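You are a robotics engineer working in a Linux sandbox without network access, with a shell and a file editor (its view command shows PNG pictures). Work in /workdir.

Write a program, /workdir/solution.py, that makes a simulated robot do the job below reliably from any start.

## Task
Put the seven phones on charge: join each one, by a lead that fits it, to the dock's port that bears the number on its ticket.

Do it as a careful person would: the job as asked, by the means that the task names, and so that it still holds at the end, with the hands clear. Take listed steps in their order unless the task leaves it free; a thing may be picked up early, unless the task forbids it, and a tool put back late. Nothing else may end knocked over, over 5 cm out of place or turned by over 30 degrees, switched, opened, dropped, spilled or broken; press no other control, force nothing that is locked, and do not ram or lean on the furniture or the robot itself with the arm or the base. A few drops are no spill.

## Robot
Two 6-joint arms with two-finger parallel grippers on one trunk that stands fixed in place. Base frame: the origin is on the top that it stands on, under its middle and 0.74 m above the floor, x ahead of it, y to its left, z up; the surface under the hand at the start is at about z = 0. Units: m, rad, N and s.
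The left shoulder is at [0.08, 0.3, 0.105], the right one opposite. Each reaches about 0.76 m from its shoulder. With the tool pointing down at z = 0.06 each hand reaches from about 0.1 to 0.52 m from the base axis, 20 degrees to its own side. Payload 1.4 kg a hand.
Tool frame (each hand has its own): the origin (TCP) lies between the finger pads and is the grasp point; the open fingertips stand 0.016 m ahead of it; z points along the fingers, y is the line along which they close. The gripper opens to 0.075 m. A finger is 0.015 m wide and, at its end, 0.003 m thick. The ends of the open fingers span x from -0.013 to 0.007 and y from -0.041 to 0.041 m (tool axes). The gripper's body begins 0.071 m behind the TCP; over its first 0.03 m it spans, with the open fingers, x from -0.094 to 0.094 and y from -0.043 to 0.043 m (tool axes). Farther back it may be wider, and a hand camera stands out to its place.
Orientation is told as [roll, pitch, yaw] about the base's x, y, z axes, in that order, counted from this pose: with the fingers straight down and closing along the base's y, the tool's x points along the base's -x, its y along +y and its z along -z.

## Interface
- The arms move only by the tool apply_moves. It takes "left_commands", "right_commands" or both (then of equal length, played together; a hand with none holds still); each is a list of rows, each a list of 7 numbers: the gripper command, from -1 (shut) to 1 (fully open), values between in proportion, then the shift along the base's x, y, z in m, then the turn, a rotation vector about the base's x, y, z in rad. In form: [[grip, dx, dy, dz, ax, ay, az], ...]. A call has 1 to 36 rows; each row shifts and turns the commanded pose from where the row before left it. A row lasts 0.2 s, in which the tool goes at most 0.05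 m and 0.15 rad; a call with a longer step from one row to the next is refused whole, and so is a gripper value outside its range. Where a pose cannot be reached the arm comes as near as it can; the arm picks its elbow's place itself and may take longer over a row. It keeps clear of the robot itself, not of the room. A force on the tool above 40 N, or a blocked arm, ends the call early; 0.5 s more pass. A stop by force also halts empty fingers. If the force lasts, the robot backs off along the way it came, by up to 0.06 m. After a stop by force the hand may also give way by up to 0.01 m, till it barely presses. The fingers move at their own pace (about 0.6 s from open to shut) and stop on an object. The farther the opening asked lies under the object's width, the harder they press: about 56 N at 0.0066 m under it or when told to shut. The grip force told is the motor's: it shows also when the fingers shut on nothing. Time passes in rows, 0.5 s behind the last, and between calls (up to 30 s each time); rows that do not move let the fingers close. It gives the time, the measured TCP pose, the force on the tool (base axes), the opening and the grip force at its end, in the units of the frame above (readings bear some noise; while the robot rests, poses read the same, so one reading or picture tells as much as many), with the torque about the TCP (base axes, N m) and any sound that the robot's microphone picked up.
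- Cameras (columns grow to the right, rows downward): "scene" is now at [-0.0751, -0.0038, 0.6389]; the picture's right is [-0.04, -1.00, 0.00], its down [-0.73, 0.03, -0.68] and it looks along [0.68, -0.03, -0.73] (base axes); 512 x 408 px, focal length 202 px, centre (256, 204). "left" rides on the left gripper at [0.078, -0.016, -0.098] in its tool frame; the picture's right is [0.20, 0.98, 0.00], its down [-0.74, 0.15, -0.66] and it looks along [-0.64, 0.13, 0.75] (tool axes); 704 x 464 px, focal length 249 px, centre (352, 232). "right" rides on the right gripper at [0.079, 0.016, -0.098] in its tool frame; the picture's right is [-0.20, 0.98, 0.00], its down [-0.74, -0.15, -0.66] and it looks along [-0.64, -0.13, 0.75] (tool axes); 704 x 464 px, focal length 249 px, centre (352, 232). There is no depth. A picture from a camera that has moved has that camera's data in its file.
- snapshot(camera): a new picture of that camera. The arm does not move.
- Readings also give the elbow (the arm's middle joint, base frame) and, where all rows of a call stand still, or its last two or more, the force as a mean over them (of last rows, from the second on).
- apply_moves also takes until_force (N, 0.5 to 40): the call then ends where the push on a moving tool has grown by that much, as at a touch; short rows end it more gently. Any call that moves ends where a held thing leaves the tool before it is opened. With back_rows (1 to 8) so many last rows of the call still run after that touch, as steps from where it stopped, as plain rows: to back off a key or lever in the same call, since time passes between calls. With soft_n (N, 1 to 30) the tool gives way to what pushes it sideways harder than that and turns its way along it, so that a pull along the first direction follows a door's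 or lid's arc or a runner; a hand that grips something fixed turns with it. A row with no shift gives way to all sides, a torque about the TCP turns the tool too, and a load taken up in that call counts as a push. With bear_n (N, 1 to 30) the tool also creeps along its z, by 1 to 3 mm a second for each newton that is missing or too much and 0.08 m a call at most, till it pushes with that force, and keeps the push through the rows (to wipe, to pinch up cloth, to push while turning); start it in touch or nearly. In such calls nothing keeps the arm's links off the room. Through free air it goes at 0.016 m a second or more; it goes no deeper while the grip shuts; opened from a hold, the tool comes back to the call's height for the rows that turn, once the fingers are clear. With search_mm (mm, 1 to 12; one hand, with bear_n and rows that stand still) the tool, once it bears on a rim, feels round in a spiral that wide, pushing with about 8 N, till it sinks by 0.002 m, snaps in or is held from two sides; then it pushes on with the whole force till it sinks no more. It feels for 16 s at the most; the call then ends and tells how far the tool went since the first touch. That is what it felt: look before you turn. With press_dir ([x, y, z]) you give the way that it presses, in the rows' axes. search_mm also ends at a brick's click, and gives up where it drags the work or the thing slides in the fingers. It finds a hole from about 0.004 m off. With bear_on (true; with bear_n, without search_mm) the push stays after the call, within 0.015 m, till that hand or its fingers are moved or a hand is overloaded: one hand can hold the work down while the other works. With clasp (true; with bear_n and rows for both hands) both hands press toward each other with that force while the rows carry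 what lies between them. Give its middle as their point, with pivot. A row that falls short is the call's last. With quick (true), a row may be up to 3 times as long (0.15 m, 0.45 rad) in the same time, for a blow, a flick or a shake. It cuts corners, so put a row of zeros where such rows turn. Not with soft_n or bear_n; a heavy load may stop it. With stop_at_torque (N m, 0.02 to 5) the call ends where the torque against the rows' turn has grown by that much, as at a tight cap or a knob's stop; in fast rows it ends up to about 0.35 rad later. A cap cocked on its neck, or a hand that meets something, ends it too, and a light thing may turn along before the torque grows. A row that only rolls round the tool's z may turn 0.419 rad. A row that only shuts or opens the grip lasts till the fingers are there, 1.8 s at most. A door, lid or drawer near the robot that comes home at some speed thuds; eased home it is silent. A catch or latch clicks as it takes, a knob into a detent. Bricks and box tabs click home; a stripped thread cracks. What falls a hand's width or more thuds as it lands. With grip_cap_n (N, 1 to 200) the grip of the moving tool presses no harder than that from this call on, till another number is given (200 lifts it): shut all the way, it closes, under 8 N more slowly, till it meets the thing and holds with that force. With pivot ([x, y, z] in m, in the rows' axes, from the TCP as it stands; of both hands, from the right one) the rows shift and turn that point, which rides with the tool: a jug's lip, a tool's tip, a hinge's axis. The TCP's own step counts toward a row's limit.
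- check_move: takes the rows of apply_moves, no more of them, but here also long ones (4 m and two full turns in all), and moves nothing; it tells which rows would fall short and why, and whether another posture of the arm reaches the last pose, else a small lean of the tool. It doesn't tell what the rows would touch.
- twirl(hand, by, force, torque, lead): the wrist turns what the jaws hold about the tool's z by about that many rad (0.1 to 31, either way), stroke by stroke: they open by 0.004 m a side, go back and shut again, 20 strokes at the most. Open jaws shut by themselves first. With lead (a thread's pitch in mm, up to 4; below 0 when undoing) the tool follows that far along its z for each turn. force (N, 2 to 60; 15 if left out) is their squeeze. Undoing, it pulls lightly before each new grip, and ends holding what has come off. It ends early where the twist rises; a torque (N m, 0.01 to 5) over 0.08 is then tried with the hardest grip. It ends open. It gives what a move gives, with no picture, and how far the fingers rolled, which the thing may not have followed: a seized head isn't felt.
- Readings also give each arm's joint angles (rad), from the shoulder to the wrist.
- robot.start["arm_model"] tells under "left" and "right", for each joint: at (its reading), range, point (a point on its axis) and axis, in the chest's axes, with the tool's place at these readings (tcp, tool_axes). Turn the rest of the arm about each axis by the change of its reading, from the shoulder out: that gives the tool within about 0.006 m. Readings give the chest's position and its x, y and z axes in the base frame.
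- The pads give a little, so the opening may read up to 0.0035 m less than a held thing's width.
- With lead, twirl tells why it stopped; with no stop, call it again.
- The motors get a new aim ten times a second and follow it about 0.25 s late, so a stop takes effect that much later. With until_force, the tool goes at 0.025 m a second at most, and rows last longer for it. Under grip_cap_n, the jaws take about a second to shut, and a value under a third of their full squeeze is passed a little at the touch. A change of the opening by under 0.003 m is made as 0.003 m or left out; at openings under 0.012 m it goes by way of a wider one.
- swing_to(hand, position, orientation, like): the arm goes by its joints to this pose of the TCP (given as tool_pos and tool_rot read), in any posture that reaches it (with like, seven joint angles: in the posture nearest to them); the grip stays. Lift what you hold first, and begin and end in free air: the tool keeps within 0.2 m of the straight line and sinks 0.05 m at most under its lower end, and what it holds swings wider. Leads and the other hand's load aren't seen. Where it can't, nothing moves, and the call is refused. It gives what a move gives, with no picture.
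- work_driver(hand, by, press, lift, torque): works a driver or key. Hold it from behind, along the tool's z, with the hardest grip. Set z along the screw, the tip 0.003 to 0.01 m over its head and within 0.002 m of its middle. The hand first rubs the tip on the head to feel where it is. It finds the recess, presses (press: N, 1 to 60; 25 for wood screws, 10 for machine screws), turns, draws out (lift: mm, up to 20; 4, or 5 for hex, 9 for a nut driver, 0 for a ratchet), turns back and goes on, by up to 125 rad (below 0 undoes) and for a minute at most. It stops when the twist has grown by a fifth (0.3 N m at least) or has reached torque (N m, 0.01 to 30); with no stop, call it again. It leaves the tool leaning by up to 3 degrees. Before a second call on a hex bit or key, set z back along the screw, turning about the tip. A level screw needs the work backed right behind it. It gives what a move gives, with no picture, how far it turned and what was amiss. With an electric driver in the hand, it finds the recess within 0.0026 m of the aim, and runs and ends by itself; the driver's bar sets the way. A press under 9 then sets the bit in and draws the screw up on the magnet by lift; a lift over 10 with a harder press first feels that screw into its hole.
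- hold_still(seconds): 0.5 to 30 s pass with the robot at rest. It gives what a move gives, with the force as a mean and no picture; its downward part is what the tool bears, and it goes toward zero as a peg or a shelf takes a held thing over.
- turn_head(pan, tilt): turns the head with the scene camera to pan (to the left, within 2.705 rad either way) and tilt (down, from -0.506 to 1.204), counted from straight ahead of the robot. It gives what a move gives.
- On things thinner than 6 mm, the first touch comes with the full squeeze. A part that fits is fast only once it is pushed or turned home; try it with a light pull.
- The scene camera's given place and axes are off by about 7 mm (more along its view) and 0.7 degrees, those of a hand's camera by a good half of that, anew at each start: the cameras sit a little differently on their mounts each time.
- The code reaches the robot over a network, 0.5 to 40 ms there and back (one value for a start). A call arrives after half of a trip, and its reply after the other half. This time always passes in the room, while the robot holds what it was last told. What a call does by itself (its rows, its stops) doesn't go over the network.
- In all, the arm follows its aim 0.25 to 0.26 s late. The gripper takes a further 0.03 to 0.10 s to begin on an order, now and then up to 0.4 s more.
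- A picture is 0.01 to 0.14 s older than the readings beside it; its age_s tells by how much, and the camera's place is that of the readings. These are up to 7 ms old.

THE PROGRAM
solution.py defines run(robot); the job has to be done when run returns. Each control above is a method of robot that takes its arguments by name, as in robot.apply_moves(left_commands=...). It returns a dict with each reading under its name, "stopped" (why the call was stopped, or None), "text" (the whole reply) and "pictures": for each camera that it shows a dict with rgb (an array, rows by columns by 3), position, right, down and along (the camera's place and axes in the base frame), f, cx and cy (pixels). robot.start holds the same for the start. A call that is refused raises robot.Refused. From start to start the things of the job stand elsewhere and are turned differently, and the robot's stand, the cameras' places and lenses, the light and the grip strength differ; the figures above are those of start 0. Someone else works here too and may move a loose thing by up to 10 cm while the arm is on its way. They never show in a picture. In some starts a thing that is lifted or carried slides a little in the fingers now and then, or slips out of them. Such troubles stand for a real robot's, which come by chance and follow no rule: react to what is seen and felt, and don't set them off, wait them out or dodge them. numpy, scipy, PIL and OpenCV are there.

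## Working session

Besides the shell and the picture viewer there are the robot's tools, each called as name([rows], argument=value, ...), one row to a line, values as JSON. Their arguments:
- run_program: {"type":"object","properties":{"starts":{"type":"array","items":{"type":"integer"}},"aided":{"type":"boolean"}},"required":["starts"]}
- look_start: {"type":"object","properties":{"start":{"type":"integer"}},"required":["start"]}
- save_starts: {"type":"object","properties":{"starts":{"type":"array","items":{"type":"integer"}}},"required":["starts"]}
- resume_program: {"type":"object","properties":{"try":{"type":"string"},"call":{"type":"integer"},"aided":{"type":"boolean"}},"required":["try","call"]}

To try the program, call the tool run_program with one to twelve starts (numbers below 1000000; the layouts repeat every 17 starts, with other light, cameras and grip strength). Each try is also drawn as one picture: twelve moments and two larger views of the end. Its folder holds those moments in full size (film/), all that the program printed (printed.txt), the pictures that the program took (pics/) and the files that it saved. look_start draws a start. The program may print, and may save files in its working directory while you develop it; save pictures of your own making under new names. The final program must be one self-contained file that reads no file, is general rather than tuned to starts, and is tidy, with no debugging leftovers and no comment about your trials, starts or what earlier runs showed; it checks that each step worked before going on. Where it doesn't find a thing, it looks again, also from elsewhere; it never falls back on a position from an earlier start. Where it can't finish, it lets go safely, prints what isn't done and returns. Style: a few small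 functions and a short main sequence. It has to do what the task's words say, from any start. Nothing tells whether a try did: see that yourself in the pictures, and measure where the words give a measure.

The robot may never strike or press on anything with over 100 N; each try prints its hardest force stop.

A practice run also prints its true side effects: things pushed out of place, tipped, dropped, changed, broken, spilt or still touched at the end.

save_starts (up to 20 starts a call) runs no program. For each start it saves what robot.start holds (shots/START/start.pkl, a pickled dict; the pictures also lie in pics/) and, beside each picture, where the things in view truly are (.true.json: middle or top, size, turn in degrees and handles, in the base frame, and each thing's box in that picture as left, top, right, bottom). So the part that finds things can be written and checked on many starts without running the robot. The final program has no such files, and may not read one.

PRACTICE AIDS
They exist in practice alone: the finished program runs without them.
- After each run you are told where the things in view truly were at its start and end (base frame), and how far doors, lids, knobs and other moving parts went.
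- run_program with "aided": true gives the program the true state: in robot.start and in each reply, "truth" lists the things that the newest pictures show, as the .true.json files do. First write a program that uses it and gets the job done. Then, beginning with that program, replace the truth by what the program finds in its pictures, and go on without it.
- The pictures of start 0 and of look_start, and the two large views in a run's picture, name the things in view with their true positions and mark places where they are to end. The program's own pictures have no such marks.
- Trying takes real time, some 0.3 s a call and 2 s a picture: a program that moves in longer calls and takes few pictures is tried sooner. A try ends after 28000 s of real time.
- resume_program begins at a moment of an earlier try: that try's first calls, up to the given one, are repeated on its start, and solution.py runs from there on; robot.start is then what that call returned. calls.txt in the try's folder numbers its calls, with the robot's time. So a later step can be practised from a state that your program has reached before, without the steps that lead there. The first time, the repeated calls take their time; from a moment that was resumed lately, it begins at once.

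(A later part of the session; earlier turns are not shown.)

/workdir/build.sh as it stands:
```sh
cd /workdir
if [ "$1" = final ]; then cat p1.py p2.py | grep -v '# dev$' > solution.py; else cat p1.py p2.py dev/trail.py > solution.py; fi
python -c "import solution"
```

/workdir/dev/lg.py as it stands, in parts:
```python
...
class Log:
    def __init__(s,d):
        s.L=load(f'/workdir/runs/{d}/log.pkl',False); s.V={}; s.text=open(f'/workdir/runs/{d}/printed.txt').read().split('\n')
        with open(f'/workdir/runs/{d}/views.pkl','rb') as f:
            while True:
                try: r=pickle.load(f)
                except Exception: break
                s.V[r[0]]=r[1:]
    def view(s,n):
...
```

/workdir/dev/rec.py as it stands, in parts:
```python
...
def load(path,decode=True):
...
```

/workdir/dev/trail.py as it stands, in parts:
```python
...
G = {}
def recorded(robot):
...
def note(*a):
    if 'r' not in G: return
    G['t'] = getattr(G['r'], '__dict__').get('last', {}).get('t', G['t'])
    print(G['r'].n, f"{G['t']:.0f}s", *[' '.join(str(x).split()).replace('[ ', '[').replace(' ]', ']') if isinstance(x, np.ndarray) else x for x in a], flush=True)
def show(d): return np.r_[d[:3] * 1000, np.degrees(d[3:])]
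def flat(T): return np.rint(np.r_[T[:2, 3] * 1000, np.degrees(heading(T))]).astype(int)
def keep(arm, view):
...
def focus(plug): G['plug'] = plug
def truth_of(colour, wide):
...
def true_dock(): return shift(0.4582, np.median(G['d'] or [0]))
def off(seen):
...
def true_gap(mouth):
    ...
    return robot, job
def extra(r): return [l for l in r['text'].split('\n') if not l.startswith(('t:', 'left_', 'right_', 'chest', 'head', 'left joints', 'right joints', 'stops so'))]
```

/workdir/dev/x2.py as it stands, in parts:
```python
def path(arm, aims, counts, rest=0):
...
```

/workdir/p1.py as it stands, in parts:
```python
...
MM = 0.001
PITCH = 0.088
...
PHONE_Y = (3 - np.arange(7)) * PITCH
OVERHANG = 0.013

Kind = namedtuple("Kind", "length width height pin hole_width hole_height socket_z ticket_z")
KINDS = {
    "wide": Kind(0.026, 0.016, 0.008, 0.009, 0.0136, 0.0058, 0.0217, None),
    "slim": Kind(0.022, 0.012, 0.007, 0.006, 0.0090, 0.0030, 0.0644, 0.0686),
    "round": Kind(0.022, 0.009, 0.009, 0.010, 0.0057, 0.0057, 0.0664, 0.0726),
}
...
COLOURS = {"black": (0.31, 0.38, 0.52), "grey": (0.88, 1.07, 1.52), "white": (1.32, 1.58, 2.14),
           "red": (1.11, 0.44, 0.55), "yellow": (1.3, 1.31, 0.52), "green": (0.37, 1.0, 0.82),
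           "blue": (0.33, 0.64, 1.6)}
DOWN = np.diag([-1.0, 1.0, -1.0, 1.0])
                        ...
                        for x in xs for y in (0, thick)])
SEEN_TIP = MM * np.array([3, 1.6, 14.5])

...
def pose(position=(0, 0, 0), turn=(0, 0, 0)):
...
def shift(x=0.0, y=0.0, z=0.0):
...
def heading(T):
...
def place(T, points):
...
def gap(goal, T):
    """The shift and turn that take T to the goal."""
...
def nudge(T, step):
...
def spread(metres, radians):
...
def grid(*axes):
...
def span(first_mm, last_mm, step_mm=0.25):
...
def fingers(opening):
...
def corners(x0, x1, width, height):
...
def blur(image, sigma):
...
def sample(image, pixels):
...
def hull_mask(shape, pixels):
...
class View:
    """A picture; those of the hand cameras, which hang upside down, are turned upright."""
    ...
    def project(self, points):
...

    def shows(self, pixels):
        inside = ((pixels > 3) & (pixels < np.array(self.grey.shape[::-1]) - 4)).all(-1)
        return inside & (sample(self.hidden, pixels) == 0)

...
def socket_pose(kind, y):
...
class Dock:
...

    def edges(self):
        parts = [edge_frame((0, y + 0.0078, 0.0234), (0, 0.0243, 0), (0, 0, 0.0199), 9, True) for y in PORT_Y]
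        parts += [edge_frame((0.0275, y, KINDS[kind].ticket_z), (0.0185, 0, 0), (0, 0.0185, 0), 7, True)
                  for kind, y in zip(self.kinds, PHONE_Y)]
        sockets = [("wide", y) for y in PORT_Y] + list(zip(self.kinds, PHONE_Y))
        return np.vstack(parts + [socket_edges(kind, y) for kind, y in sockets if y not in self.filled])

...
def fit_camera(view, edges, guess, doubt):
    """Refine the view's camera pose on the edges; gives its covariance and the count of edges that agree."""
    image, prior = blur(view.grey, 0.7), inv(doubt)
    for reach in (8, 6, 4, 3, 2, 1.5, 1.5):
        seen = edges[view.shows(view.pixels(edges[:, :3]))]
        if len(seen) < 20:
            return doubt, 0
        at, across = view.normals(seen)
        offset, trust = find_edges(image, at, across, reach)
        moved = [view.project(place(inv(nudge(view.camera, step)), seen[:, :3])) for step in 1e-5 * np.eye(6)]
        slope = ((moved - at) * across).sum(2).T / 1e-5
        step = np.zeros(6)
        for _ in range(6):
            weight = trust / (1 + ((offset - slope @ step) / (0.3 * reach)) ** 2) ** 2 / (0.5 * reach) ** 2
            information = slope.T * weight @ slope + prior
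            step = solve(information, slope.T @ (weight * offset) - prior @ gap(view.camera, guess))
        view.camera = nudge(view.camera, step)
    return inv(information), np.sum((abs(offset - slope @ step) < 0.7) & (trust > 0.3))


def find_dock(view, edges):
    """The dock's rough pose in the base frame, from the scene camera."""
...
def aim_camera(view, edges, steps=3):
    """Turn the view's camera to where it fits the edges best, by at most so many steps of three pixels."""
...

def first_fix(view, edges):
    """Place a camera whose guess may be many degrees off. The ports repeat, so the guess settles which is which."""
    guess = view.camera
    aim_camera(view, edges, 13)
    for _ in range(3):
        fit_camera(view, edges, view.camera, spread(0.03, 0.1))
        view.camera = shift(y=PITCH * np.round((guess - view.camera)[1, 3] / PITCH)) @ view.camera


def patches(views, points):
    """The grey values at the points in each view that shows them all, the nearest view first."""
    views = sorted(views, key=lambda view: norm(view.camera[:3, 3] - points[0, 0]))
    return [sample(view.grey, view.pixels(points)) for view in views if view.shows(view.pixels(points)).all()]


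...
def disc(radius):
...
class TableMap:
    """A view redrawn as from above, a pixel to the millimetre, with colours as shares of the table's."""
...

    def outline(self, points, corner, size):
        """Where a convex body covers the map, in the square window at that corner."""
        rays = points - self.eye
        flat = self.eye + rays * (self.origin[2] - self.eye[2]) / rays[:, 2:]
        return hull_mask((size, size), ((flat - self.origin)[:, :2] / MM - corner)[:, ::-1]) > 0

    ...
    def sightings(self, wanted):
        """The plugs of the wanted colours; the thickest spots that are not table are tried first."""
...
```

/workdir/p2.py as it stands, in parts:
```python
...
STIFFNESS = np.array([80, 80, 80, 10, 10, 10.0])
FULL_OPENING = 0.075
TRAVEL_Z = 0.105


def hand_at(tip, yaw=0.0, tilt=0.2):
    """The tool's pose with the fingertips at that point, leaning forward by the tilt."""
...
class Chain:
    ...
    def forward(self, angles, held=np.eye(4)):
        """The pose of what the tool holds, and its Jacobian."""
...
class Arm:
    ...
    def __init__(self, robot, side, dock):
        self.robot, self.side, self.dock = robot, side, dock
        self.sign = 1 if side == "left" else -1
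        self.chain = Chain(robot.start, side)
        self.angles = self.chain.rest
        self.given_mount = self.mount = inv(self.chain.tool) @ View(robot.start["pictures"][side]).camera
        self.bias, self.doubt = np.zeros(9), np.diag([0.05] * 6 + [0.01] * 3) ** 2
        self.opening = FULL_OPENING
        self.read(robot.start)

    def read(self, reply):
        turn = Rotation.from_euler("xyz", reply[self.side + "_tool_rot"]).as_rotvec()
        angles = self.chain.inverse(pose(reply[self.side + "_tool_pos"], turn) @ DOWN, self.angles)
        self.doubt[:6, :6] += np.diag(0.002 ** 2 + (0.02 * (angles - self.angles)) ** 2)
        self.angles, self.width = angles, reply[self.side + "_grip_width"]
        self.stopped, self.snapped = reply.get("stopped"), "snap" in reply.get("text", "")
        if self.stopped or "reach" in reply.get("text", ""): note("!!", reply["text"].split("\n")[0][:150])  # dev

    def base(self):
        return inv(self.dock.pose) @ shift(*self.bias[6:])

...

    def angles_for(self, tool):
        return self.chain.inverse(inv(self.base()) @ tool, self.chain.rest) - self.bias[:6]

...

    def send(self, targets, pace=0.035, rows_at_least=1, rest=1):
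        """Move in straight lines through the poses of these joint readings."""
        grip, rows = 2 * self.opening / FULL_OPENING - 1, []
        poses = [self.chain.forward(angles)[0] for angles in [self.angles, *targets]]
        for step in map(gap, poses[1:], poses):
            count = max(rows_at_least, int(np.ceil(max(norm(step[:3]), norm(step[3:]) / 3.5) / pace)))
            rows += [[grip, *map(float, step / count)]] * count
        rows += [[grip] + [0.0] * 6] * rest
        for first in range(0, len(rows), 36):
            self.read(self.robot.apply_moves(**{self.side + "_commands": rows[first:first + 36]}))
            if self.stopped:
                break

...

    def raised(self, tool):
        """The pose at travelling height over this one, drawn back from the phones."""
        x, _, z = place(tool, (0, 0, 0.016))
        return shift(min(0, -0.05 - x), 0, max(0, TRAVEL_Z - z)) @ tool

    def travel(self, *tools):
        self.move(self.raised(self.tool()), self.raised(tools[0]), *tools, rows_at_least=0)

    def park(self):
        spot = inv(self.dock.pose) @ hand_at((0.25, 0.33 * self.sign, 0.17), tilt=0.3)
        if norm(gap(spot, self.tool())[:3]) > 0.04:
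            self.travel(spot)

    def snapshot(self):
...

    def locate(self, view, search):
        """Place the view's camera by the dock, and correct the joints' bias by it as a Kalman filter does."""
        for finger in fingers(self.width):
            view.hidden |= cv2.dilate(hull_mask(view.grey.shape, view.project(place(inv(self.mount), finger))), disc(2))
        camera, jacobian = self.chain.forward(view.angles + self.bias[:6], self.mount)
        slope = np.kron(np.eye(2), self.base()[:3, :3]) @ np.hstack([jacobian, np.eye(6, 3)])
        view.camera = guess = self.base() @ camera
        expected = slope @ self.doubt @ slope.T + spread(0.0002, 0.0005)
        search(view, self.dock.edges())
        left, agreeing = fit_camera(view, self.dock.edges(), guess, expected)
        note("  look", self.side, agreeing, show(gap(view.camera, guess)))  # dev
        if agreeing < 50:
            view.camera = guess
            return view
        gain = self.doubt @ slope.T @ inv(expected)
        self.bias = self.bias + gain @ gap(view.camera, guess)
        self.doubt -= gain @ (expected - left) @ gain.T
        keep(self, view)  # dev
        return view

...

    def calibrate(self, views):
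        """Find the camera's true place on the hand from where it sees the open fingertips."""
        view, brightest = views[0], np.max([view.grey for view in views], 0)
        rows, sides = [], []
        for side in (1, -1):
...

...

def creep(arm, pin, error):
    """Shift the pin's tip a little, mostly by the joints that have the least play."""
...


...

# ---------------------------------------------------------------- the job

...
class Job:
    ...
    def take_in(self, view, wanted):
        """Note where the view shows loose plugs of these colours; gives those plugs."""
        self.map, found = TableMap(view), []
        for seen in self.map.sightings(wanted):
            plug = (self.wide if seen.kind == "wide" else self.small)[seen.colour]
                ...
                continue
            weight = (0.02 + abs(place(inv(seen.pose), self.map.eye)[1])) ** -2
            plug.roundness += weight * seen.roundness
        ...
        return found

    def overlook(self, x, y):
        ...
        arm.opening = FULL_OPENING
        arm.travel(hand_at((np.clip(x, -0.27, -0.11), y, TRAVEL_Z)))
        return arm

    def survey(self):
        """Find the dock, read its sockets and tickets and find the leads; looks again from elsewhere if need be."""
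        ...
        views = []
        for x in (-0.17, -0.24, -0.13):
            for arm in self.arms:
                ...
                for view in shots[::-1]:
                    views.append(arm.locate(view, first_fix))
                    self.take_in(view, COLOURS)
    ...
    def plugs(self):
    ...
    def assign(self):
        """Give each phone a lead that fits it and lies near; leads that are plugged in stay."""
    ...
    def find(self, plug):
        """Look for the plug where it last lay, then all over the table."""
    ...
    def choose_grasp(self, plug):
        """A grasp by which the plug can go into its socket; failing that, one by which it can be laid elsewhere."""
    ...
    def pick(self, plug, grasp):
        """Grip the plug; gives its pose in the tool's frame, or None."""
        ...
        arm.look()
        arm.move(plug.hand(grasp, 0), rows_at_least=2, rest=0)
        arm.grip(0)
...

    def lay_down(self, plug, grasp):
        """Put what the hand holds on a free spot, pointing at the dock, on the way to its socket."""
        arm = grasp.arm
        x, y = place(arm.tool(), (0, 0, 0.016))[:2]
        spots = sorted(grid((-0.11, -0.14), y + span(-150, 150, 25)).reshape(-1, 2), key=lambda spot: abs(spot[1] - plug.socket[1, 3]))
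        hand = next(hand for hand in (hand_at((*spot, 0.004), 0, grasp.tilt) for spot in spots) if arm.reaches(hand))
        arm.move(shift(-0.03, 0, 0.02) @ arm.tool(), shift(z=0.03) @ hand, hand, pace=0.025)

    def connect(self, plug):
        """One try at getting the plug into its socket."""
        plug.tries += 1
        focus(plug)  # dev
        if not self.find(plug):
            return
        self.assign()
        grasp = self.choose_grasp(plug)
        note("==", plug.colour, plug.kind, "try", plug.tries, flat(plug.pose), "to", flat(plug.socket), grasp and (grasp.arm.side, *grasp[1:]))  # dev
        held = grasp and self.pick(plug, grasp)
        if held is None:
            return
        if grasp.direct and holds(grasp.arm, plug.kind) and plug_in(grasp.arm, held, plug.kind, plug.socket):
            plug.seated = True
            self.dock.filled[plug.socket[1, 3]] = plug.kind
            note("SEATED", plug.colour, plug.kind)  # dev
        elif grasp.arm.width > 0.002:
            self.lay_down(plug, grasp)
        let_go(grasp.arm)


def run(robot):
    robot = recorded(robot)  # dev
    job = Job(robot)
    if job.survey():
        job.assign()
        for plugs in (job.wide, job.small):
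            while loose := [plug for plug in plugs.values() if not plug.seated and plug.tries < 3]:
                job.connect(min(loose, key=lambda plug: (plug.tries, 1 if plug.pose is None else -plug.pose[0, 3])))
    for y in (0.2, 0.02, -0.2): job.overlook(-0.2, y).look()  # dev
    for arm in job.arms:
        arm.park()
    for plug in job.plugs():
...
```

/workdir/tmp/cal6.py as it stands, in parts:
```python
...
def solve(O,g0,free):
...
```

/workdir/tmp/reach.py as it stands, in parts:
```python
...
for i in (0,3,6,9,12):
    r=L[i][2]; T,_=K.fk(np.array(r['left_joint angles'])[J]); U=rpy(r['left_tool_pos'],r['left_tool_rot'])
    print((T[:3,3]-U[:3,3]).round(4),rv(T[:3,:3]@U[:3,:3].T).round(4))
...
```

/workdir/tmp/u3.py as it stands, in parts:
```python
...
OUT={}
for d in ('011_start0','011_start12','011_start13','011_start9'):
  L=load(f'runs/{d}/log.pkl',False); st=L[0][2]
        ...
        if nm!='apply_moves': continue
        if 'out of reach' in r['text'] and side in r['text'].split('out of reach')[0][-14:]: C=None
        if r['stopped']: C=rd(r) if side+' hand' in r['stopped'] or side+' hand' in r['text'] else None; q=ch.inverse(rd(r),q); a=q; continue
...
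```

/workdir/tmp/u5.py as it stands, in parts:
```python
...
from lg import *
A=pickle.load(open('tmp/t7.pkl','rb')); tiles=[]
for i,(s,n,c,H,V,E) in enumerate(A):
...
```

View /workdir/tmp/a.png

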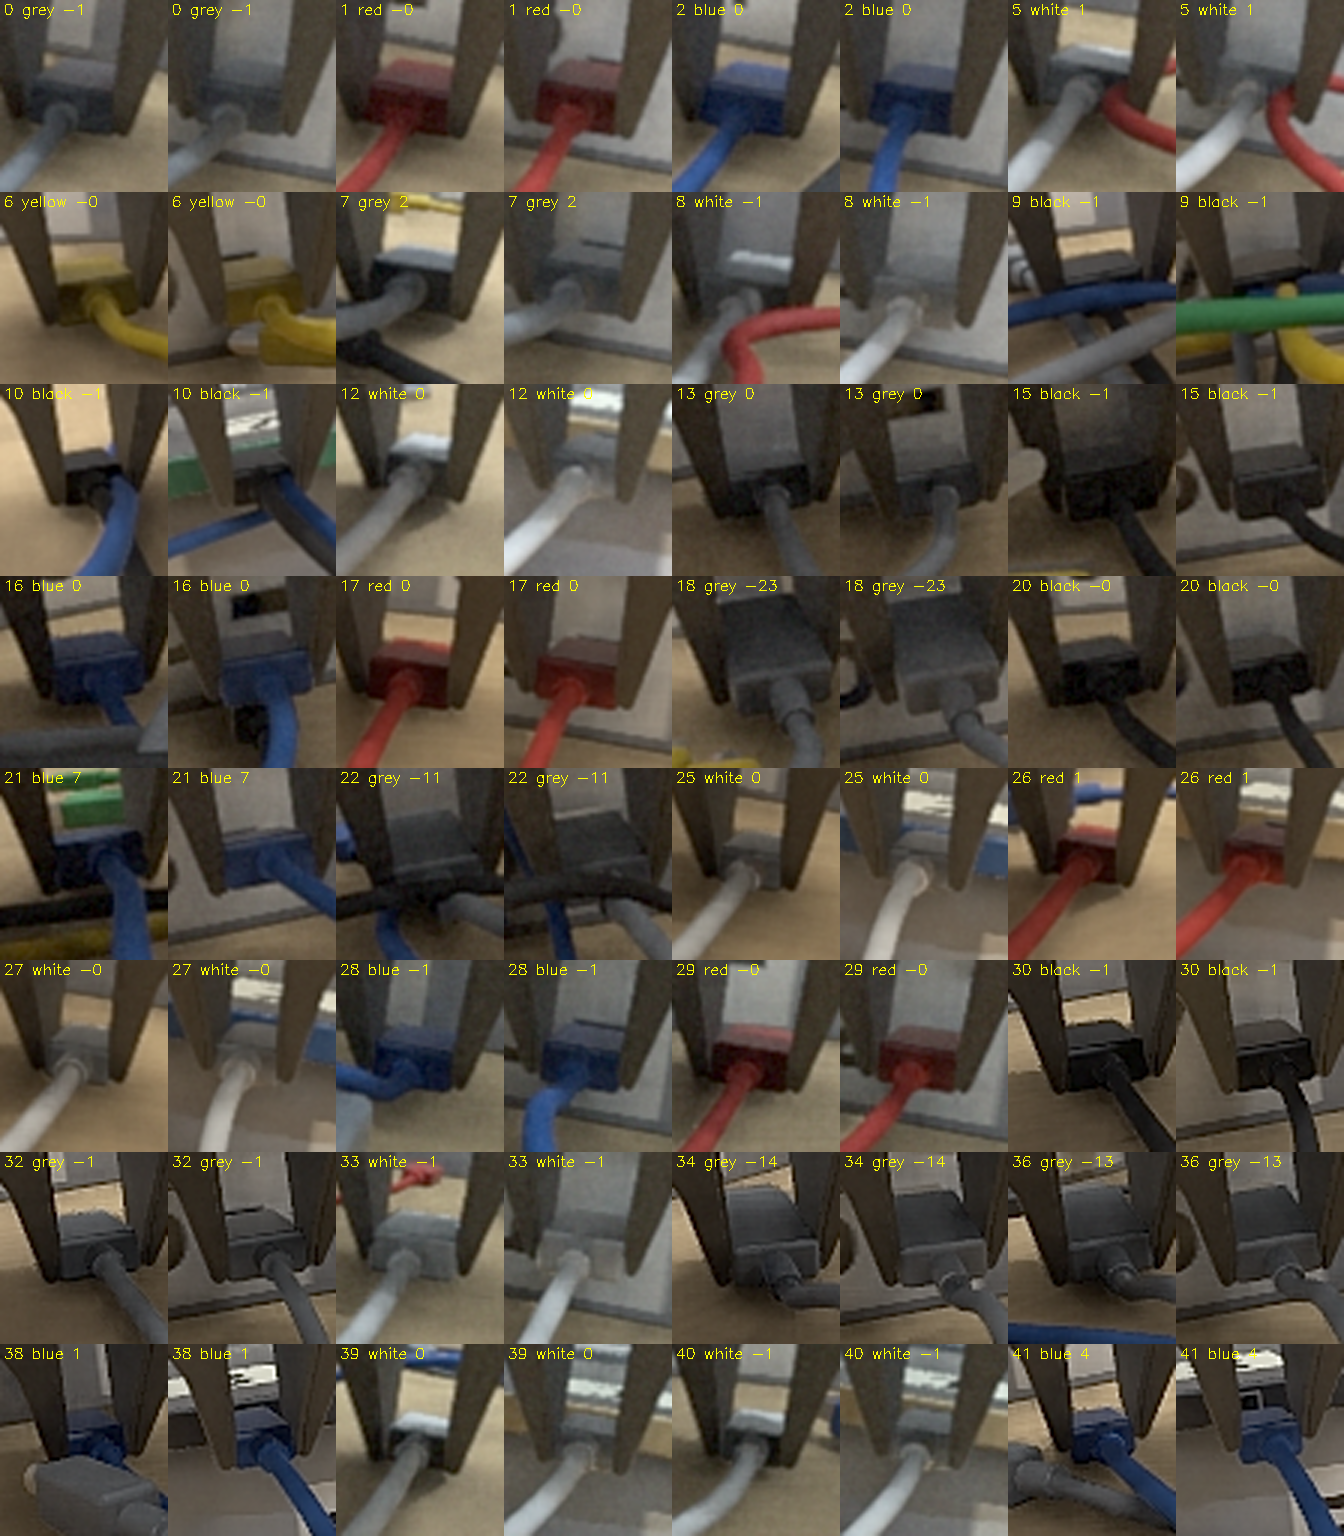

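```bash
cd /workdir && cat > tmp/u6.py <<'E'
import sys,re; sys.path.insert(0,'dev')
from lg import *
names=set()
for d in ('011_start0','011_start12','011_start13','011_start9'):
  L=load(f'runs/{d}/log.pkl',False)
  for n,(nm,k,r) in enumerate(L):
    for t in r.get('truth') or []: names.add(re.sub('white|red|blue|black|green|grey|yellow','C',t['name']))
    if 'out of reach' in r.get('text',''):
        side='left' if 'left_commands' in k else 'right'
        m=next(i for i in range(n+1,len(L)) if side+'_commands' in L[i][1]); p=max(i for i in range(n) if 'left_tool_pos' in L[i][2])
        e=lambda a,b:np.array(L[b][2][side+'_tool_pos'])-L[a][2][side+'_tool_pos']-np.sum(L[b][1][side+'_commands'],0)[1:4]
        print(d[4:],n,len(k[side+'_commands']),re.search(r'arm can: (.*)',r['text']).group(1)[:110],r[side+'_tool_pos'],e(p,n)*1000,e(n,m)*1000)
print(names)
E
python tmp/u6.py | awk 'NR<14 || /\{/'; cat > tmp/u7.py <<'E'
import sys,re; sys.path.insert(0,'dev')
from lg import *
A=pickle.load(open('tmp/t7.pkl','rb')); out=[]
def front_edge(view,M,colour,kind):
    zs=span(-6,16); strip=sample(view.rgb,view.project(place(M,grid(-0.0005,span(-2.5,2.5),KINDS[kind].height/2+zs)))).mean(0)
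    hue=np.log(COLOURS[colour]); hue-=hue.mean()
    share=np.log(np.maximum(strip,0)+8)@hue/(hue@hue)
    step=np.convolve(share,np.repeat([-1/6,0,1/6],[6,1,6]),'valid')
    return zs[6+step.argmax()],step.max()
for i,(s,n,c,H,V,E) in enumerate(A):
    if E is None or abs(E[5])>1: continue
    k=KINDS[c[1]]; M=inv(V[0].mount)@H; eye=inv(M)[:3,3]; P=place(pose(E[:3],E[3:]),(-.0005,0,k.height/2)); z=(eye+(P-eye)*eye[0]/(eye[0]-P[0]))[2]-k.height/2
    m,q=front_edge(V[0],M,*c); out.append(f'{i} {c[0][:4]} {z*1000:.1f}/{m*1000:.1f} q{q:.1f}')
print(' | '.join(out))
E
python tmp/u7.py
```

```text
start0 1 29 row 8 (row 8: the arm would meet the robot's body; short by 0.02 m and 0.0 rad) [0.1447, 0.2966, 0.1142] [-130.6 -163.4  -61.1] [-4.   0.4  2.2]
start0 2 29 row 8 (row 8: the arm would meet the robot's body; short by 0.006 m and 0.0 rad) [0.1295, -0.2947, 0.1212] [-145.8  165.1  -54.1] [-145.6  165.2  -54.3]
start0 4 9 row 2 (row 2: the arm would meet the robot's body; short by 0.031 m and 0.052 rad) [0.1297, -0.2948, 0.121] [-145.6  165.2  -54.3] [-145.6  165.2  -54.3]
start0 7 9 row 2 (row 2: the arm would meet the robot's body; short by 0.033 m and 0.052 rad) [0.1297, -0.2948, 0.121] [-145.6  165.2  -54.3] [-145.7  165.2  -54.3]
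start0 10 9 row 2 (row 2: the arm would meet the robot's body; short by 0.034 m and 0.052 rad) [0.1296, -0.2948, 0.121] [-145.7  165.2  -54.3] [-145.7  165.3  -54.3]
start0 13 9 row 2 (row 2: the arm would meet the robot's body; short by 0.032 m and 0.052 rad) [0.1296, -0.2947, 0.121] [-145.7  165.3  -54.3] [-6.9  1.7 -0.7]
start12 1 29 row 8 (row 8: the arm would meet the robot's body; short by 0.016 m and 0.0 rad) [0.1377, 0.2947, 0.117] [-137.6 -165.3  -58.3] [-2.8  0.5 -2.5]
start12 2 29 row 8 (row 8: the arm would meet the robot's body; short by 0.017 m and 0.0 rad) [0.1384, -0.2984, 0.12] [-136.9  161.4  -55.2] [ 0.4  2.5 -0.9]
start13 1 29 row 8 (row 8: the arm would meet the robot's body; short by 0.018 m and 0.0 rad) [0.1406, 0.2957, 0.117] [-134.7 -164.3  -58.3] [-1.4  1.2  0.8]
start13 2 29 row 8 (row 8: the arm would meet the robot's body; short by 0.013 m and 0.0 rad) [0.1372, -0.2974, 0.1208] [-138.2  162.3  -54.5] [-137.9  162.7  -54.5]
start13 4 9 row 2 (row 2: the arm would meet the robot's body; short by 0.032 m and 0.052 rad) [0.1374, -0.2973, 0.1208] [-137.9  162.7  -54.5] [-138.3  162.6  -54.9]
start13 7 9 row 2 (row 2: the arm would meet the robot's body; short by 0.03 m and 0.052 rad) [0.137, -0.2974, 0.1204] [-138.3  162.5  -54.8] [-139.   162.   -54.5]
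start13 10 9 row 2 (row 2: the arm would meet the robot's body; short by 0.031 m and 0.052 rad) [0.1363, -0.298, 0.1208] [-138.9  162.   -54.5] [-3.6  1.9 -1.4]
0 grey 1.2/1.2 q0.2 | 1 red 1.2/1.0 q0.3 | 2 blue 0.5/0.8 q0.4 | 5 whit 3.5/4.0 q0.7 | 6 yell 0.7/-4.2 q0.5 | 7 grey 2.1/9.5 q0.8 | 8 whit 0.5/2.3 q0.1 | 9 blac 1.4/-4.5 q1.3 | 10 blac 1.2/0.0 q0.6 | 12 whit 3.2/3.5 q0.6 | 13 grey 1.1/1.0 q0.1 | 15 blac 1.1/6.2 q0.1 | 16 blue 1.3/1.5 q0.4 | 17 red 0.9/-4.2 q0.6 | 18 grey 10.1/12.5 q0.2 | 20 blac 1.2/0.5 q0.5 | 21 blue 1.5/1.5 q0.3 | 22 grey 5.3/5.8 q0.2 | 25 whit 1.0/1.5 q0.6 | 26 red 2.4/-1.5 q0.5 | 27 whit 0.4/1.0 q0.6 | 28 blue 0.7/-4.5 q0.2 | 29 red 0.1/-4.5 q0.6 | 30 blac 1.3/0.5 q0.8 | 32 grey 1.8/1.5 q0.7 | 33 whit 1.9/2.0 q0.7 | 34 grey 6.5/7.5 q0.6 | 36 grey 6.9/8.5 q0.6 | 38 blue 0.4/0.5 q0.2 | 39 whit 0.0/14.5 q1.4 | 40 whit 1.0/1.5 q0.7 | 41 blue 0.6/0.5 q0.3 | 42 whit 0.4/0.8 q0.7 | 43 grey 1.0/1.8 q0.2 | 45 yell 0.2/0.8 q0.2 | 46 blac 1.7/0.5 q0.6 | 47 whit 1.8/2.0 q0.6 | 48 red 0.5/-4.5 q0.7 | 49 grey 1.2/4.2 q1.3 | 50 yell 1.2/-2.0 q0.4Traceback (most recent call last):
  File "/workdir/tmp/u6.py", line 10, in <module>
    m=next(i for i in range(n+1,len(L)) if side+'_commands' in L[i][1]); p=max(i for i in range(n) if 'left_tool_pos' in L[i][2])
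StopIteration
```

```bash
cd /workdir && cp p1.py tmp/p1_v1.py && cp p2.py tmp/p2_v1.py && python - <<'E'
s=open('p1.py').read()
def rep(a,b):
    global s
    assert s.count(a)==1,a
    s=s.replace(a,b)
rep('''SEEN_TIP =''','''PALM = MM * np.array([(x, y, z) for x in (-63, 14) for y in (-45, 45) for z in (-66, -100)])
SEEN_TIP =''')
rep('''    def shows(self, pixels):''','''    def hide(self, points):
        """Leave out what a convex body covers; its corners are given in the camera's frame."""
        self.hidden |= cv2.dilate(hull_mask(self.grey.shape, self.project(points)), disc(2))

    def shows(self, pixels):''')
rep('''    def edges(self):
''','''    def edges(self, eye_z=1.0):
''')
rep('''                  for kind, y in zip(self.kinds, PHONE_Y)]
        sockets''','''                  for kind, y in zip(self.kinds, PHONE_Y) if eye_z > KINDS[kind].ticket_z + 0.02]
        sockets''')
rep('gives its covariance and the count of edges that agree','gives its covariance and the share of edges that agree')
rep('if len(seen) < 20:','if len(seen) < 50:')
rep('np.sum((abs(offset','np.mean((abs(offset')
a=s.index('def first_fix'); b=s.index('def patches')
s=s[:a]+'''def search_camera(view, edges):
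    """Place a camera whose guess may be many degrees off. The ports repeat, so the guess settles which is which."""
    guess, fits = view.camera, {}
    for offset in 0.015 * np.vstack([np.zeros(3), np.eye(3), -np.eye(3)]):
        view.camera = shift(*offset) @ guess
        aim_camera(view, edges, 13)
        for _ in range(4):
            share = fit_camera(view, edges, view.camera, spread(0.03, 0.1))[1]
            view.camera = shift(y=PITCH * np.round((guess - view.camera)[1, 3] / PITCH)) @ view.camera
        fits[share] = view.camera
        if share > GOOD_FIT:
            break
    view.camera = fits[max(fits)]


'''+s[b:]
rep('OVERHANG = 0.013\n','OVERHANG = 0.013\nGOOD_FIT = 0.65\n')
open('p1.py','w').write(s)

s=open('p2.py').read()
rep('TRAVEL_Z = 0.105\n','TRAVEL_Z = 0.105\nFIRST_DOUBT = np.diag([0.05] * 6 + [0.01] * 3) ** 2\n')
rep('np.zeros(9), np.diag([0.05] * 6 + [0.01] * 3) ** 2','np.zeros(9), FIRST_DOUBT.copy()')
rep('self.opening = FULL_OPENING\n        self.read','self.opening, self.snapped = FULL_OPENING, False\n        self.read')
a=s.index('        self.stopped, self.snapped ='); b=s.index('    def base(self)')
s=s[:a]+'''        self.stopped = bool(reply.get("stopped")) or "out of reach" in reply.get("text", "")
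        self.snapped |= "snap" in reply.get("text", "")
        for line in extra(reply): note("!!", self.side, line[:170])  # dev

'''+s[b:]
rep('''    def angles_for(self, tool):''','''    def jacobian(self, angles, held):
        """How what the tool holds moves with the joints and with the base's place, in the dock's axes."""
        jacobian = np.hstack([self.chain.forward(angles + self.bias[:6], held)[1], np.eye(6, 3)])
        return np.kron(np.eye(2), self.base()[:3, :3]) @ jacobian

    def angles_for(self, tool):''')
a=s.index('    def send(self'); b=s.index('    def raised')
s=s[:a]+'''    def send(self, path, pace=0.035, rest=1):
        """Shift the command in straight lines as from the pose of the first joint readings through the others."""
        grip, rows = 2 * self.opening / FULL_OPENING - 1, []
        poses = [self.chain.forward(angles)[0] for angles in path]
        for step in map(gap, poses[1:], poses):
            count = 1 + int(max(norm(step[:3]), norm(step[3:]) / 3.5) / pace)
            rows += [[grip, *map(float, step / count)]] * count
        rows += [[grip] + [0.0] * 6] * rest
        for first in range(0, len(rows), 36):
            self.read(self.robot.apply_moves(**{self.side + "_commands": rows[first:first + 36]}))
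            if self.stopped:
                break

    def move(self, *tools, **how):
        self.send([self.angles, *map(self.angles_for, tools)], **how)

    def grip(self, opening):
        self.opening = opening
        self.send([])

'''+s[b:]
rep(', *tools, rows_at_least=0)',', *tools)')
rep('''        if norm(gap(spot, self.tool())[:3]) > 0.04:
            self.travel(spot)''','''        if norm(gap(spot, self.tool())[:3]) > 0.04:
            self.move(*[self.raised(self.tool())] * int(self.tool()[2, 3] < 0.09), spot)''')
a=s.index('    def locate(self'); b=s.index('    def calibrate')
s=s[:a]+'''    def locate(self, view):
        """Place the view's camera by the dock, and correct the joints' bias by it as a Kalman filter does."""
        def attempt(doubt, search):
            view.camera, expected = guess, slope @ doubt @ slope.T + spread(0.0002, 0.0005)
            search(view, edges)
            left, share = fit_camera(view, edges, guess, expected)
            gain = doubt @ slope.T @ inv(expected)
            return share, view.camera, self.bias + gain @ gap(view.camera, guess), doubt - gain @ (expected - left) @ gain.T

        for part in [PALM, *fingers(self.width)]:
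            view.hide(place(inv(self.mount), part))
        guess = self.base() @ self.chain.forward(view.angles + self.bias[:6], self.mount)[0]
        slope, edges = self.jacobian(view.angles, self.mount), self.dock.edges(guess[2, 3])
        best = (0.4, guess, self.bias, self.doubt)
        for doubt, search, margin in ((self.doubt, aim_camera, 0), (self.doubt + FIRST_DOUBT, search_camera, 0.05)):
            if best[0] < GOOD_FIT and (fit := attempt(doubt, search))[0] > best[0] + margin:
                best = fit
                if margin: note("  wide search")  # dev
        view.camera, self.bias, self.doubt = best[1:]
        note("  look", self.side, round(best[0], 2), show(gap(view.camera, guess)))  # dev
        keep(self, view)  # dev
        return view

    def look(self):
        return self.locate(self.snapshot())

'''+s[b:]
a=s.index('def creep')
s=s[:a]+'''PECKS = MM * np.array([(0, 0), (0, 0), (0, -1.8), (0, 1.8), (-2, 0), (2, 0)])


class Thrust:
    """Strokes of a held plug at its socket. Each takes the same run-up, so that friction holds
    the joints back by the same amount every time, and that amount can be learnt."""

    def __init__(self, arm, pin, socket):
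        self.arm, self.pin, self.socket = arm, pin, socket
        self.aim, self.mouth = arm.angles, arm.angles_for(socket @ inv(pin))
        self.jacobian = arm.jacobian(self.mouth, pin)[:, :6]

    def go(self, *stations):
        """Aim the pin at each x, y and z from the mouth, and beyond by the joints' give under a force along x.
        Gives where the pin is then seen."""
        path = [self.mouth + solve(self.jacobian, (x, y, z, 0, 0, 0)) + self.jacobian[0] * force / STIFFNESS
                for x, y, z, force in stations]
        self.arm.send([self.aim, *path], pace=0.007, rest=0)
        self.aim = self.arm.angles if self.arm.stopped else path[-1]
        self.arm.look()
        note("   go", np.array(stations[-1]) * (1e3, 1e3, 1e3, 1), show(gap(self.arm.tool() @ self.pin, self.socket)), "true", true_gap(self.socket), force_now(self.arm))  # dev
        return gap(self.arm.tool() @ self.pin, self.socket)

    def practise(self):
        for x, gain in ((-0.01, 1), (-0.006, 0.7), (-0.005, 0.4)):
            error = self.go((x - 0.012, 0, 0, 0), (x, 0, 0, 0)) - (x, 0, 0, 0, 0, 0)
            self.mouth = self.mouth - gain * solve(self.jacobian, error)

    def press(self, y, z, length):
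        """Touch at this spot, and push harder and harder while the pin sinks in; tells whether it snapped home."""
        self.arm.snapped, force = False, 2
        depths = [self.go((-0.016, y, z, 0), (0.002, y, z, 0), (0.003, y, z, force))[0]]
        while force < 20 and not (self.arm.snapped or self.arm.stopped):
            if len(depths) > 2 and depths[-1] < min(depths[-3] + 0.6 * MM, length - 2.5 * MM):
                break
            force += 4 if force < 10 else 3
            depths.append(self.go((min(depths[-1] + 2 * MM, length), y, z, force))[0])
        if not self.arm.stopped:
            self.go(*((depths[-1], y, z, force * share) for share in (0.7, 0.4, 0.1)))
        return self.arm.snapped


def holds(arm, kind):
    return abs(arm.width + 1.1 * MM - KINDS[kind].width) < 0.9 * MM


def carry(arm, *tools):
    """Move in short legs; where the lead holds the hand back, slacken it and give False."""
    lag = np.zeros(6)
    for tool in tools:
        start = arm.tool()
        whole = gap(tool, start)
        for share in np.linspace(0, 1, 2 + int(norm(whole[:3]) / 0.04))[1:]:
            goal = nudge(start, share * whole)
            arm.move(goal, pace=0.02, rest=0)
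            lag += gap(goal, arm.tool())
            note("   lag", show(lag))  # dev
            if arm.stopped:
                return False
            if norm(lag[:3]) > 0.025:
                arm.move(nudge(arm.tool(), -lag))
                return False
    return True


def nose_height(view, plug, kind, colour):
    """How far above its expected place the top front edge of a plug shows against the table.
    The plug's pose is given in the camera's frame."""
    heights = span(-7, 16)
    strip = grid(-0.5 * MM, span(-2, 2), KINDS[kind].height / 2 + heights)
    strip = np.maximum(sample(view.rgb, view.project(place(plug, strip))).mean(0), 0)
    tint = np.log((strip + 8) / (np.median(view.rgb[len(view.rgb) // 2::4, ::4], axis=(0, 1)) + 8)).std(1)
    return heights[np.argmax(tint < 0.55 * np.median(tint[:24]))]


def plug_in(arm, held, plug):
    """Carry the held plug to its socket, check on the way how it sits in the fingers, and seat it."""
    length, y = KINDS[plug.kind].pin, plug.socket[1, 3]
    if not carry(arm, shift(-0.015, 0, 0.035) @ arm.tool(), hand_at((-0.1, y, 0.045), tilt=0.3)):
        return False
    view = arm.look()
    height = nose_height(view, inv(arm.mount) @ held, plug.kind, plug.colour)
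    note("  nose", round(height * 1000, 1), "width", arm.width, "true", true_held(arm, held))  # dev
    if abs(height - MM) > 3.5 * MM or not holds(arm, plug.kind):
        return False
    pin = held @ shift(length, 0.4 * MM, height)
    if not carry(arm, shift(-0.04, 0, 0.008) @ plug.socket @ inv(pin)):
        return False
    arm.look()
    thrust = Thrust(arm, pin, plug.socket)
    thrust.practise()
    return any(holds(arm, plug.kind) and thrust.press(*spot, length) for spot in PECKS)


def let_go(arm):
    arm.grip(arm.width + 0.011)
    arm.move(shift(-0.015, 0, 0.03) @ arm.tool(), rest=0)


'''+s[s.index('# ---------------------------------------------------------------- the job'):]
rep('''        self.map, found = TableMap(view), []
        for seen in self.map.sightings(wanted):''','''        for y, kind in self.dock.filled.items():
            view.hide(place(inv(view.camera) @ socket_pose(kind, y), corners(-KINDS[kind].length, 0, *KINDS[kind][1:3])))
        table, found = TableMap(view), []
        if len(wanted) > 1:
            self.map = table
        for seen in table.sightings(wanted):''')
rep('self.map.eye)[1]','table.eye)[1]')
rep('arm.locate(view, first_fix)','arm.locate(view)')
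rep('np.clip(x, -0.27, -0.11)','np.clip(x, -0.23, -0.11)')
rep('for x in (-0.17, -0.24, -0.13)','for x in (-0.17, -0.22, -0.13)')
rep('arm.move(plug.hand(grasp, 0), rows_at_least=2, rest=0)','arm.move(plug.hand(grasp, 0), pace=0.01, rest=0)')
a=s.index('    def lay_down')
s=s[:a]+'''    def lay_down(self, plug, grasp):
        """Put what the hand holds on a free spot on the way to its socket, pointing at the dock if it can."""
        arm = grasp.arm
        arm.move(shift(min(0, -0.06 - arm.tool()[0, 3]), 0, 0.002) @ arm.tool(), pace=0.02)
        spots = grid(span(-150, -90, 15), arm.tool()[1, 3] + span(-150, 150, 10)).reshape(-1, 2)
        costs = self.map.clutter(spots + (0.01, 0)) + norm(spots - (-0.1, plug.socket[1, 3]), axis=1)
        yaws = [0] if np.cos(grasp.twist) > 0 else np.array([1.4, 1.1, 0.8]) * -np.sign(heading(plug.pose))
        hands = (hand_at((*spot, 0.004), yaw, grasp.tilt) for spot in spots[costs.argsort()] for yaw in yaws)
        hand = next(filter(arm.reaches, hands))
        note("  lay", flat(hand @ shift(z=0.016) @ DOWN))  # dev
        carry(arm, shift(z=max(0, 0.05 - arm.tool()[2, 3])) @ arm.tool(), shift(z=0.03) @ hand)
        arm.move(shift(z=hand[2, 3] - arm.tool()[2, 3]) @ arm.tool(), pace=0.015)

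    def connect(self, plug):
        """One try at getting the plug into its socket."""
        plug.tries += 1
        focus(plug)  # dev
        if not self.find(plug):
            return
        self.assign()
        grasp = self.choose_grasp(plug)
        note("==", plug.colour, plug.kind, "try", plug.tries, flat(plug.pose), "to", flat(plug.socket), grasp and (grasp.arm.side, *grasp[1:]))  # dev
        held = grasp and self.pick(plug, grasp)
        if held is None:
            return
        if grasp.direct and holds(grasp.arm, plug.kind) and plug_in(grasp.arm, held, plug):
            plug.seated = True
            self.dock.filled[plug.socket[1, 3]] = plug.kind
            note("SEATED", plug.colour, plug.kind)  # dev
        elif grasp.arm.width > 0.002:
            self.lay_down(plug, grasp)
        let_go(grasp.arm)

    def nuisance(self, plug):
        """How much plugging this one in now would drag its other end and cover the plugs that still lie loose."""
        mate = (self.small if plug.kind == "wide" else self.wide)[plug.colour]
        if plug.pose is None or mate.pose is None:
            return 10
        y, mate_y = plug.socket[1, 3], (mate.socket if mate.seated else mate.pose)[1, 3]
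        xs, ys = np.reshape([other.pose[:2, 3] for other in self.plugs()
                             if other is not plug and not other.seated and other.pose is not None], (-1, 2)).T
        beneath = np.exp(-((ys - y) / 0.04) ** 2) * (0.3 + 2 * np.exp(-(xs / 0.06) ** 2))
        crossed = (ys - y) * (ys - mate_y) < 0
        return beneath.sum() + 0.3 * crossed.sum() + (not mate.seated) * (0.1 + 8 * max(0, abs(y - mate_y) - 0.06))

    def next_plug(self):
        """The loose plug to try next; one that failed twice waits for the others."""
        loose = [plug for plug in self.plugs() if not plug.seated and plug.tries < 6]
        return min(loose, key=lambda plug: (plug.tries // 2, -plug.tries, self.nuisance(plug)), default=None)


def run(robot):
    robot = recorded(robot)  # dev
    job = Job(robot)
    if job.survey():
        job.assign()
        while plug := job.next_plug():
            job.connect(plug)
            if robot.n > BUDGET: break  # dev
    for y in (0.264, 0.088, -0.088, -0.264): job.overlook(-0.13, y).look()  # dev
    for arm in job.arms:
        arm.park()
    for plug in job.plugs():
        if not plug.seated:
            print(f"Not done: the {plug.kind} plug of the {plug.colour} lead is not in.")
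    note("END", sum(plug.seated for plug in job.plugs()), "\\n" * 3000)  # dev
'''
open('p2.py','w').write(s)
s=open('dev/trail.py').read()
rep("def extra(r): return [l for l in r['text'].split('\\n') if not","BUDGET = 750\ndef force_now(arm): return np.array(G['F'][arm.side + '_wrist_force'])\ndef true_held(arm, held):\n    p = G['plug']; T = truth_of(p.colour, p.kind == 'wide')\n    return None if T is None else show(gap(inv(arm.tool() @ held) @ inv(true_dock()) @ T, np.eye(4)))\ndef extra(r):\n    G['F'] = r; G['t'] = r['t']\n    return [] if r['t'] == 0 else [l for l in r['text'].split('\\n') if not")
rep("    G['t'] = getattr(G['r'], '__dict__').get('last', {}).get('t', G['t'])\n","")
open('dev/trail.py','w').write(s)
E
bash build.sh; grep -h ' dock ' runs/015*/printed.txt
cat > tmp/u8.py <<'E'
# replay the looks of a logged run through the present locate()
import sys,time; sys.path.insert(0,'dev')
from lg import *
class R: pass
for d,N in (('011_start9',200),('015_start9',60),('011_start0',40)):
    L=load(f'runs/{d}/log.pkl',False)[:N]
    for n,k,r in L:
        for p in r['pictures'].values(): p['rgb']=cv2.imdecode(p['png'],1)[...,::-1]
    rb=R(); rb.start=L[0][2]; job=Job(rb); out=[]
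    S.note=lambda *a: out.append((a[1][0]+str(a[2])) if 'look' in a[0] else 'W' if 'wide' in a[0] else '')
    t=time.time()
    for n,(nm,k,r) in enumerate(L[1:],1):
        if nm=='apply_moves':
            for a in job.arms:
                if a.side+'_commands' in k: a.read(r)
        elif k['camera']=='scene': job.dock.pose=find_dock(View(r['pictures']['scene'],1),job.dock.edges())
        else:
            if n>26: job.dock.kinds=['slim', 'slim', 'round', 'slim', 'slim', 'round', 'slim']
            rb.snapshot=lambda camera:r; v=job.arms[k['camera']=='right'].look()
    print(d,round(time.time()-t),*[o for o in out if o])
im=v.rgb.copy(); im[v.hidden>0]*=(1,1.6,1); cv2.imwrite('tmp/a.png',im[...,::-1])
E
python tmp/u8.py
```

```text
3 4s dock [456 0 0]
3 4s dock [456 0 0]
3 4s dock [456 96 0]
3 4s dock [450 -120 0]
011_start9 4 l0.85 l0.96 l0.95 l0.82 W r0.72 r0.82 r0.96 r0.84 l0.92 l0.93 l0.95 l0.96 r0.95 r0.95 r0.93 r0.95 l0.92 r0.9 r0.94 r0.93 r0.96 r0.95 r0.92 r0.93 r0.92 r0.93 r0.95 r0.95 r0.94 r0.97 r0.95 r0.96 r0.93 r0.97 r0.93 r0.93 r0.94 r0.93 r0.94 r0.92 r0.93 r0.94 r0.94 r0.95 r0.94 r0.93 r0.94 r0.94 r0.93 r0.94 r0.94 r0.92 r0.93 r0.94 r0.94 r0.93 r0.93 r0.93 r0.94 r0.94 r0.93 r0.94 r0.93 r0.92 r0.93 r0.94 r0.93 r0.93 r0.97 r0.95 r0.88 r0.91 r0.96 r0.94 r0.92 r0.94 r0.93 r0.94
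015_start9 2 l0.85 l0.95 l0.94 l0.82 W r0.9 r0.81 r0.96 r0.83 l0.89 l0.92 l0.95 l0.96 r0.94 r0.94 r0.91 r0.94 l0.93 l0.94 l0.92 l0.94 l0.94 l0.92 l0.92 l0.94
011_start0 1 l0.83 l0.91 l0.84 l0.74 r0.91 r0.82 r0.79 r0.95 l0.92 l0.96 l0.92 l0.94 l0.94 l0.95[ WARN:0@10.446] global loadsave.cpp:1063 imwrite_ Unsupported depth image for selected encoder is fallbacked to CV_8U.
```

View /workdir/tmp/a.png

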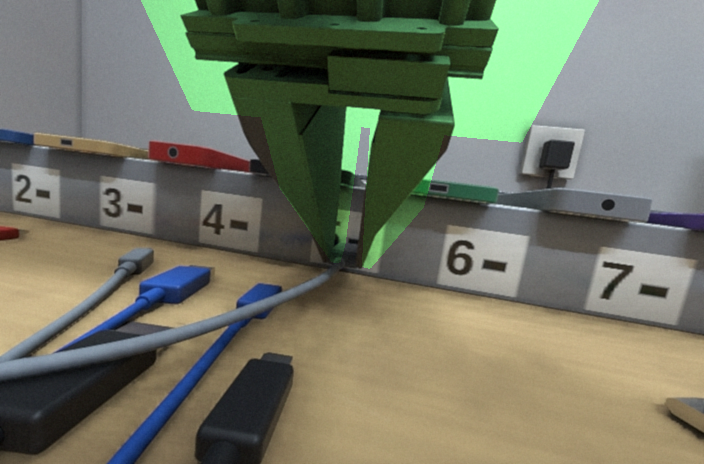

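```bash
cd /workdir && cat > dev/ed.py <<'E'
class Ed:
    def __init__(s,f): s.f='/workdir/'+f; s.s=open(s.f).read()
    def __enter__(s): return s
    def __exit__(s,e,*a):
        if e is None: open(s.f,'w').write(s.s)
    def rep(s,a,b):
        assert s.s.count(a)==1,(s.s.count(a),a)
        s.s=s.s.replace(a,b)
    def cut(s,a,b,new):
        i=s.s.index(a); j=s.s.index(b,i) if b else len(s.s); s.s=s.s[:i]+new+s.s[j:]
E
PYTHONPATH=dev python - <<'E'
from ed import Ed
with Ed('p1.py') as e:
    e.rep('for y in (-45, 45)','for y in (-40, 40)'); e.rep('GOOD_FIT = 0.65','GOOD_FIT = 0.75')
    e.rep('''    def outline(self, points, corner, size):''','''    def clutter(self, spots):
        """The share of the table round each spot that is covered or out of sight."""
        taken = np.where(self.shown, self.cover > 0.17, 0.2)
        return sample(blur(taken, 13), (spots - self.origin[:2])[:, ::-1] / MM)

    def outline(self, points, corner, size):''')
with Ed('p2.py') as e: e.rep('best = (0.4,','best = (0.45,')
E
sed -i 's/^BUDGET = .*/BUDGET = 120/' dev/trail.py; bash build.sh; python -m pyflakes solution.py 2>&1 | head
```

```text
python3.13: No module named pyflakes
```

run_program(starts=[0,9], aided=true)

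```text
start 0: the program ran to its end; ended at 169 s after 135 calls; force stops 1, the hardest at 40 N; side effects: none; picture: runs/016_start0/film.png
truly, at the start (base frame, m): white dock lead middle [0.201, 0.233, 0.002]; white wide plug middle [0.306, 0.244, 0.004], turned -95.0 degrees; white slim plug middle [0.303, 0.205, 0.004], turned -95.0 degrees; red dock lead middle [0.295, 0.15, 0.002]; red wide plug middle [0.392, 0.191, 0.004], turned -75.0 degrees; red slim plug middle [0.402, 0.152, 0.004], turned -78.0 degrees; grey dock lead middle [0.301, 0.078, 0.002]; grey wide plug middle [0.402, 0.095, 0.004], turned -88.0 degrees; grey round plug middle [0.409, 0.058, 0.005], turned -96.0 degrees; blue dock lead middle [0.285, -0.004, 0.003]; blue wide plug middle [0.389, 0.017, 0.004], turned -90.0 degrees; blue slim plug middle [0.39, -0.023, 0.004], turned -90.0 degrees; black dock lead middle [0.235, -0.04, 0.002]; black wide plug middle [0.336, -0.009, 0.004], turned -84.0 degrees; yellow dock lead middle [0.279, -0.236, 0.003]; yellow wide plug middle [0.359, -0.172, 0.004], turned -71.0 degrees
truly, at the end (base frame, m): white dock lead middle [0.317, 0.227, 0.007]; white wide plug middle [0.449, 0.21, 0.022], turned -89.0 degrees; white slim plug middle [0.359, 0.191, 0.004], turned -76.0 degrees; red dock lead middle [0.295, 0.15, 0.002]; red wide plug middle [0.392, 0.191, 0.004], turned -75.0 degrees; red slim plug middle [0.402, 0.152, 0.004], turned -78.0 degrees; grey dock lead middle [0.301, 0.078, 0.002]; grey wide plug middle [0.402, 0.095, 0.004], turned -88.0 degrees; grey round plug middle [0.409, 0.058, 0.005], turned -96.0 degrees; blue dock lead middle [0.285, -0.004, 0.003]; blue wide plug middle [0.389, 0.017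, 0.004], turned -90.0 degrees; blue slim plug middle [0.39, -0.023, 0.004], turned -90.0 degrees; black dock lead middle [0.235, -0.04, 0.002]; black wide plug middle [0.336, -0.009, 0.004], turned -84.0 degrees; black slim plug middle [0.341, -0.049, 0.004], turned -84.0 degrees; yellow dock lead middle [0.345, -0.151, 0.022]

start 9: the program ran to its end; ended at 210 s after 172 calls; force stops 0; side effects: none; picture: runs/016_start9/film.png
truly, at the start (base frame, m): white dock lead middle [0.246, 0.172, 0.002]; white wide plug middle [0.349, 0.201, 0.004], turned -86.0 degrees; white slim plug middle [0.352, 0.161, 0.004], turned -86.0 degrees; red dock lead middle [0.254, 0.093, 0.002]; red wide plug middle [0.359, 0.078, 0.004], turned -109.0 degrees; red slim plug middle [0.346, 0.039, 0.004], turned -110.0 degrees; grey dock lead middle [0.32, 0.095, 0.003]; grey wide plug middle [0.426, 0.092, 0.004], turned -104.0 degrees; grey round plug middle [0.419, 0.052, 0.005], turned -101.0 degrees; blue dock lead middle [0.255, -0.084, 0.002]; blue wide plug middle [0.36, -0.096, 0.004], turned -108.0 degrees; blue slim plug middle [0.349, -0.134, 0.004], turned -108.0 degrees; black dock lead middle [0.324, -0.244, 0.003]; black wide plug middle [0.411, -0.189, 0.004], turned -72.0 degrees; black slim plug middle [0.431, -0.225, 0.004], turned -73.0 degrees; yellow dock lead middle [0.233, -0.206, 0.002]
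truly, at the end (base frame, m): white dock lead middle [0.33, 0.203, 0.006]; white wide plug middle [0.45, 0.198, 0.022], turned -90.0 degrees; white slim plug middle [0.394, 0.124, 0.004], turned -120.0 degrees; red dock lead middle [0.254, 0.093, 0.002]; red wide plug middle [0.359, 0.078, 0.004], turned -109.0 degrees; red slim plug middle [0.346, 0.039, 0.004], turned -110.0 degrees; grey dock lead middle [0.32, 0.095, 0.003]; grey wide plug middle [0.426, 0.092, 0.004], turned -104.0 degrees; grey round plug middle [0.419, 0.052, 0.005], turned -101.0 degrees; blue dock lead middle [0.333, -0.109, 0.02]; blue wide plug middle [0.426, -0.072, 0.004], turned -84.0 degrees; blue slim plug middle [0.437, -0.11, 0.064], turned -90.0 degrees; black dock lead middle [0.34, -0.275, 0.005]; black wide plug middle [0.409, -0.192, 0.004], turned -52.0 degrees; black slim plug middle [0.433, -0.225, 0.004], turned -54.0 degrees; yellow dock lead middle [0.321, -0.279, 0.02]
```

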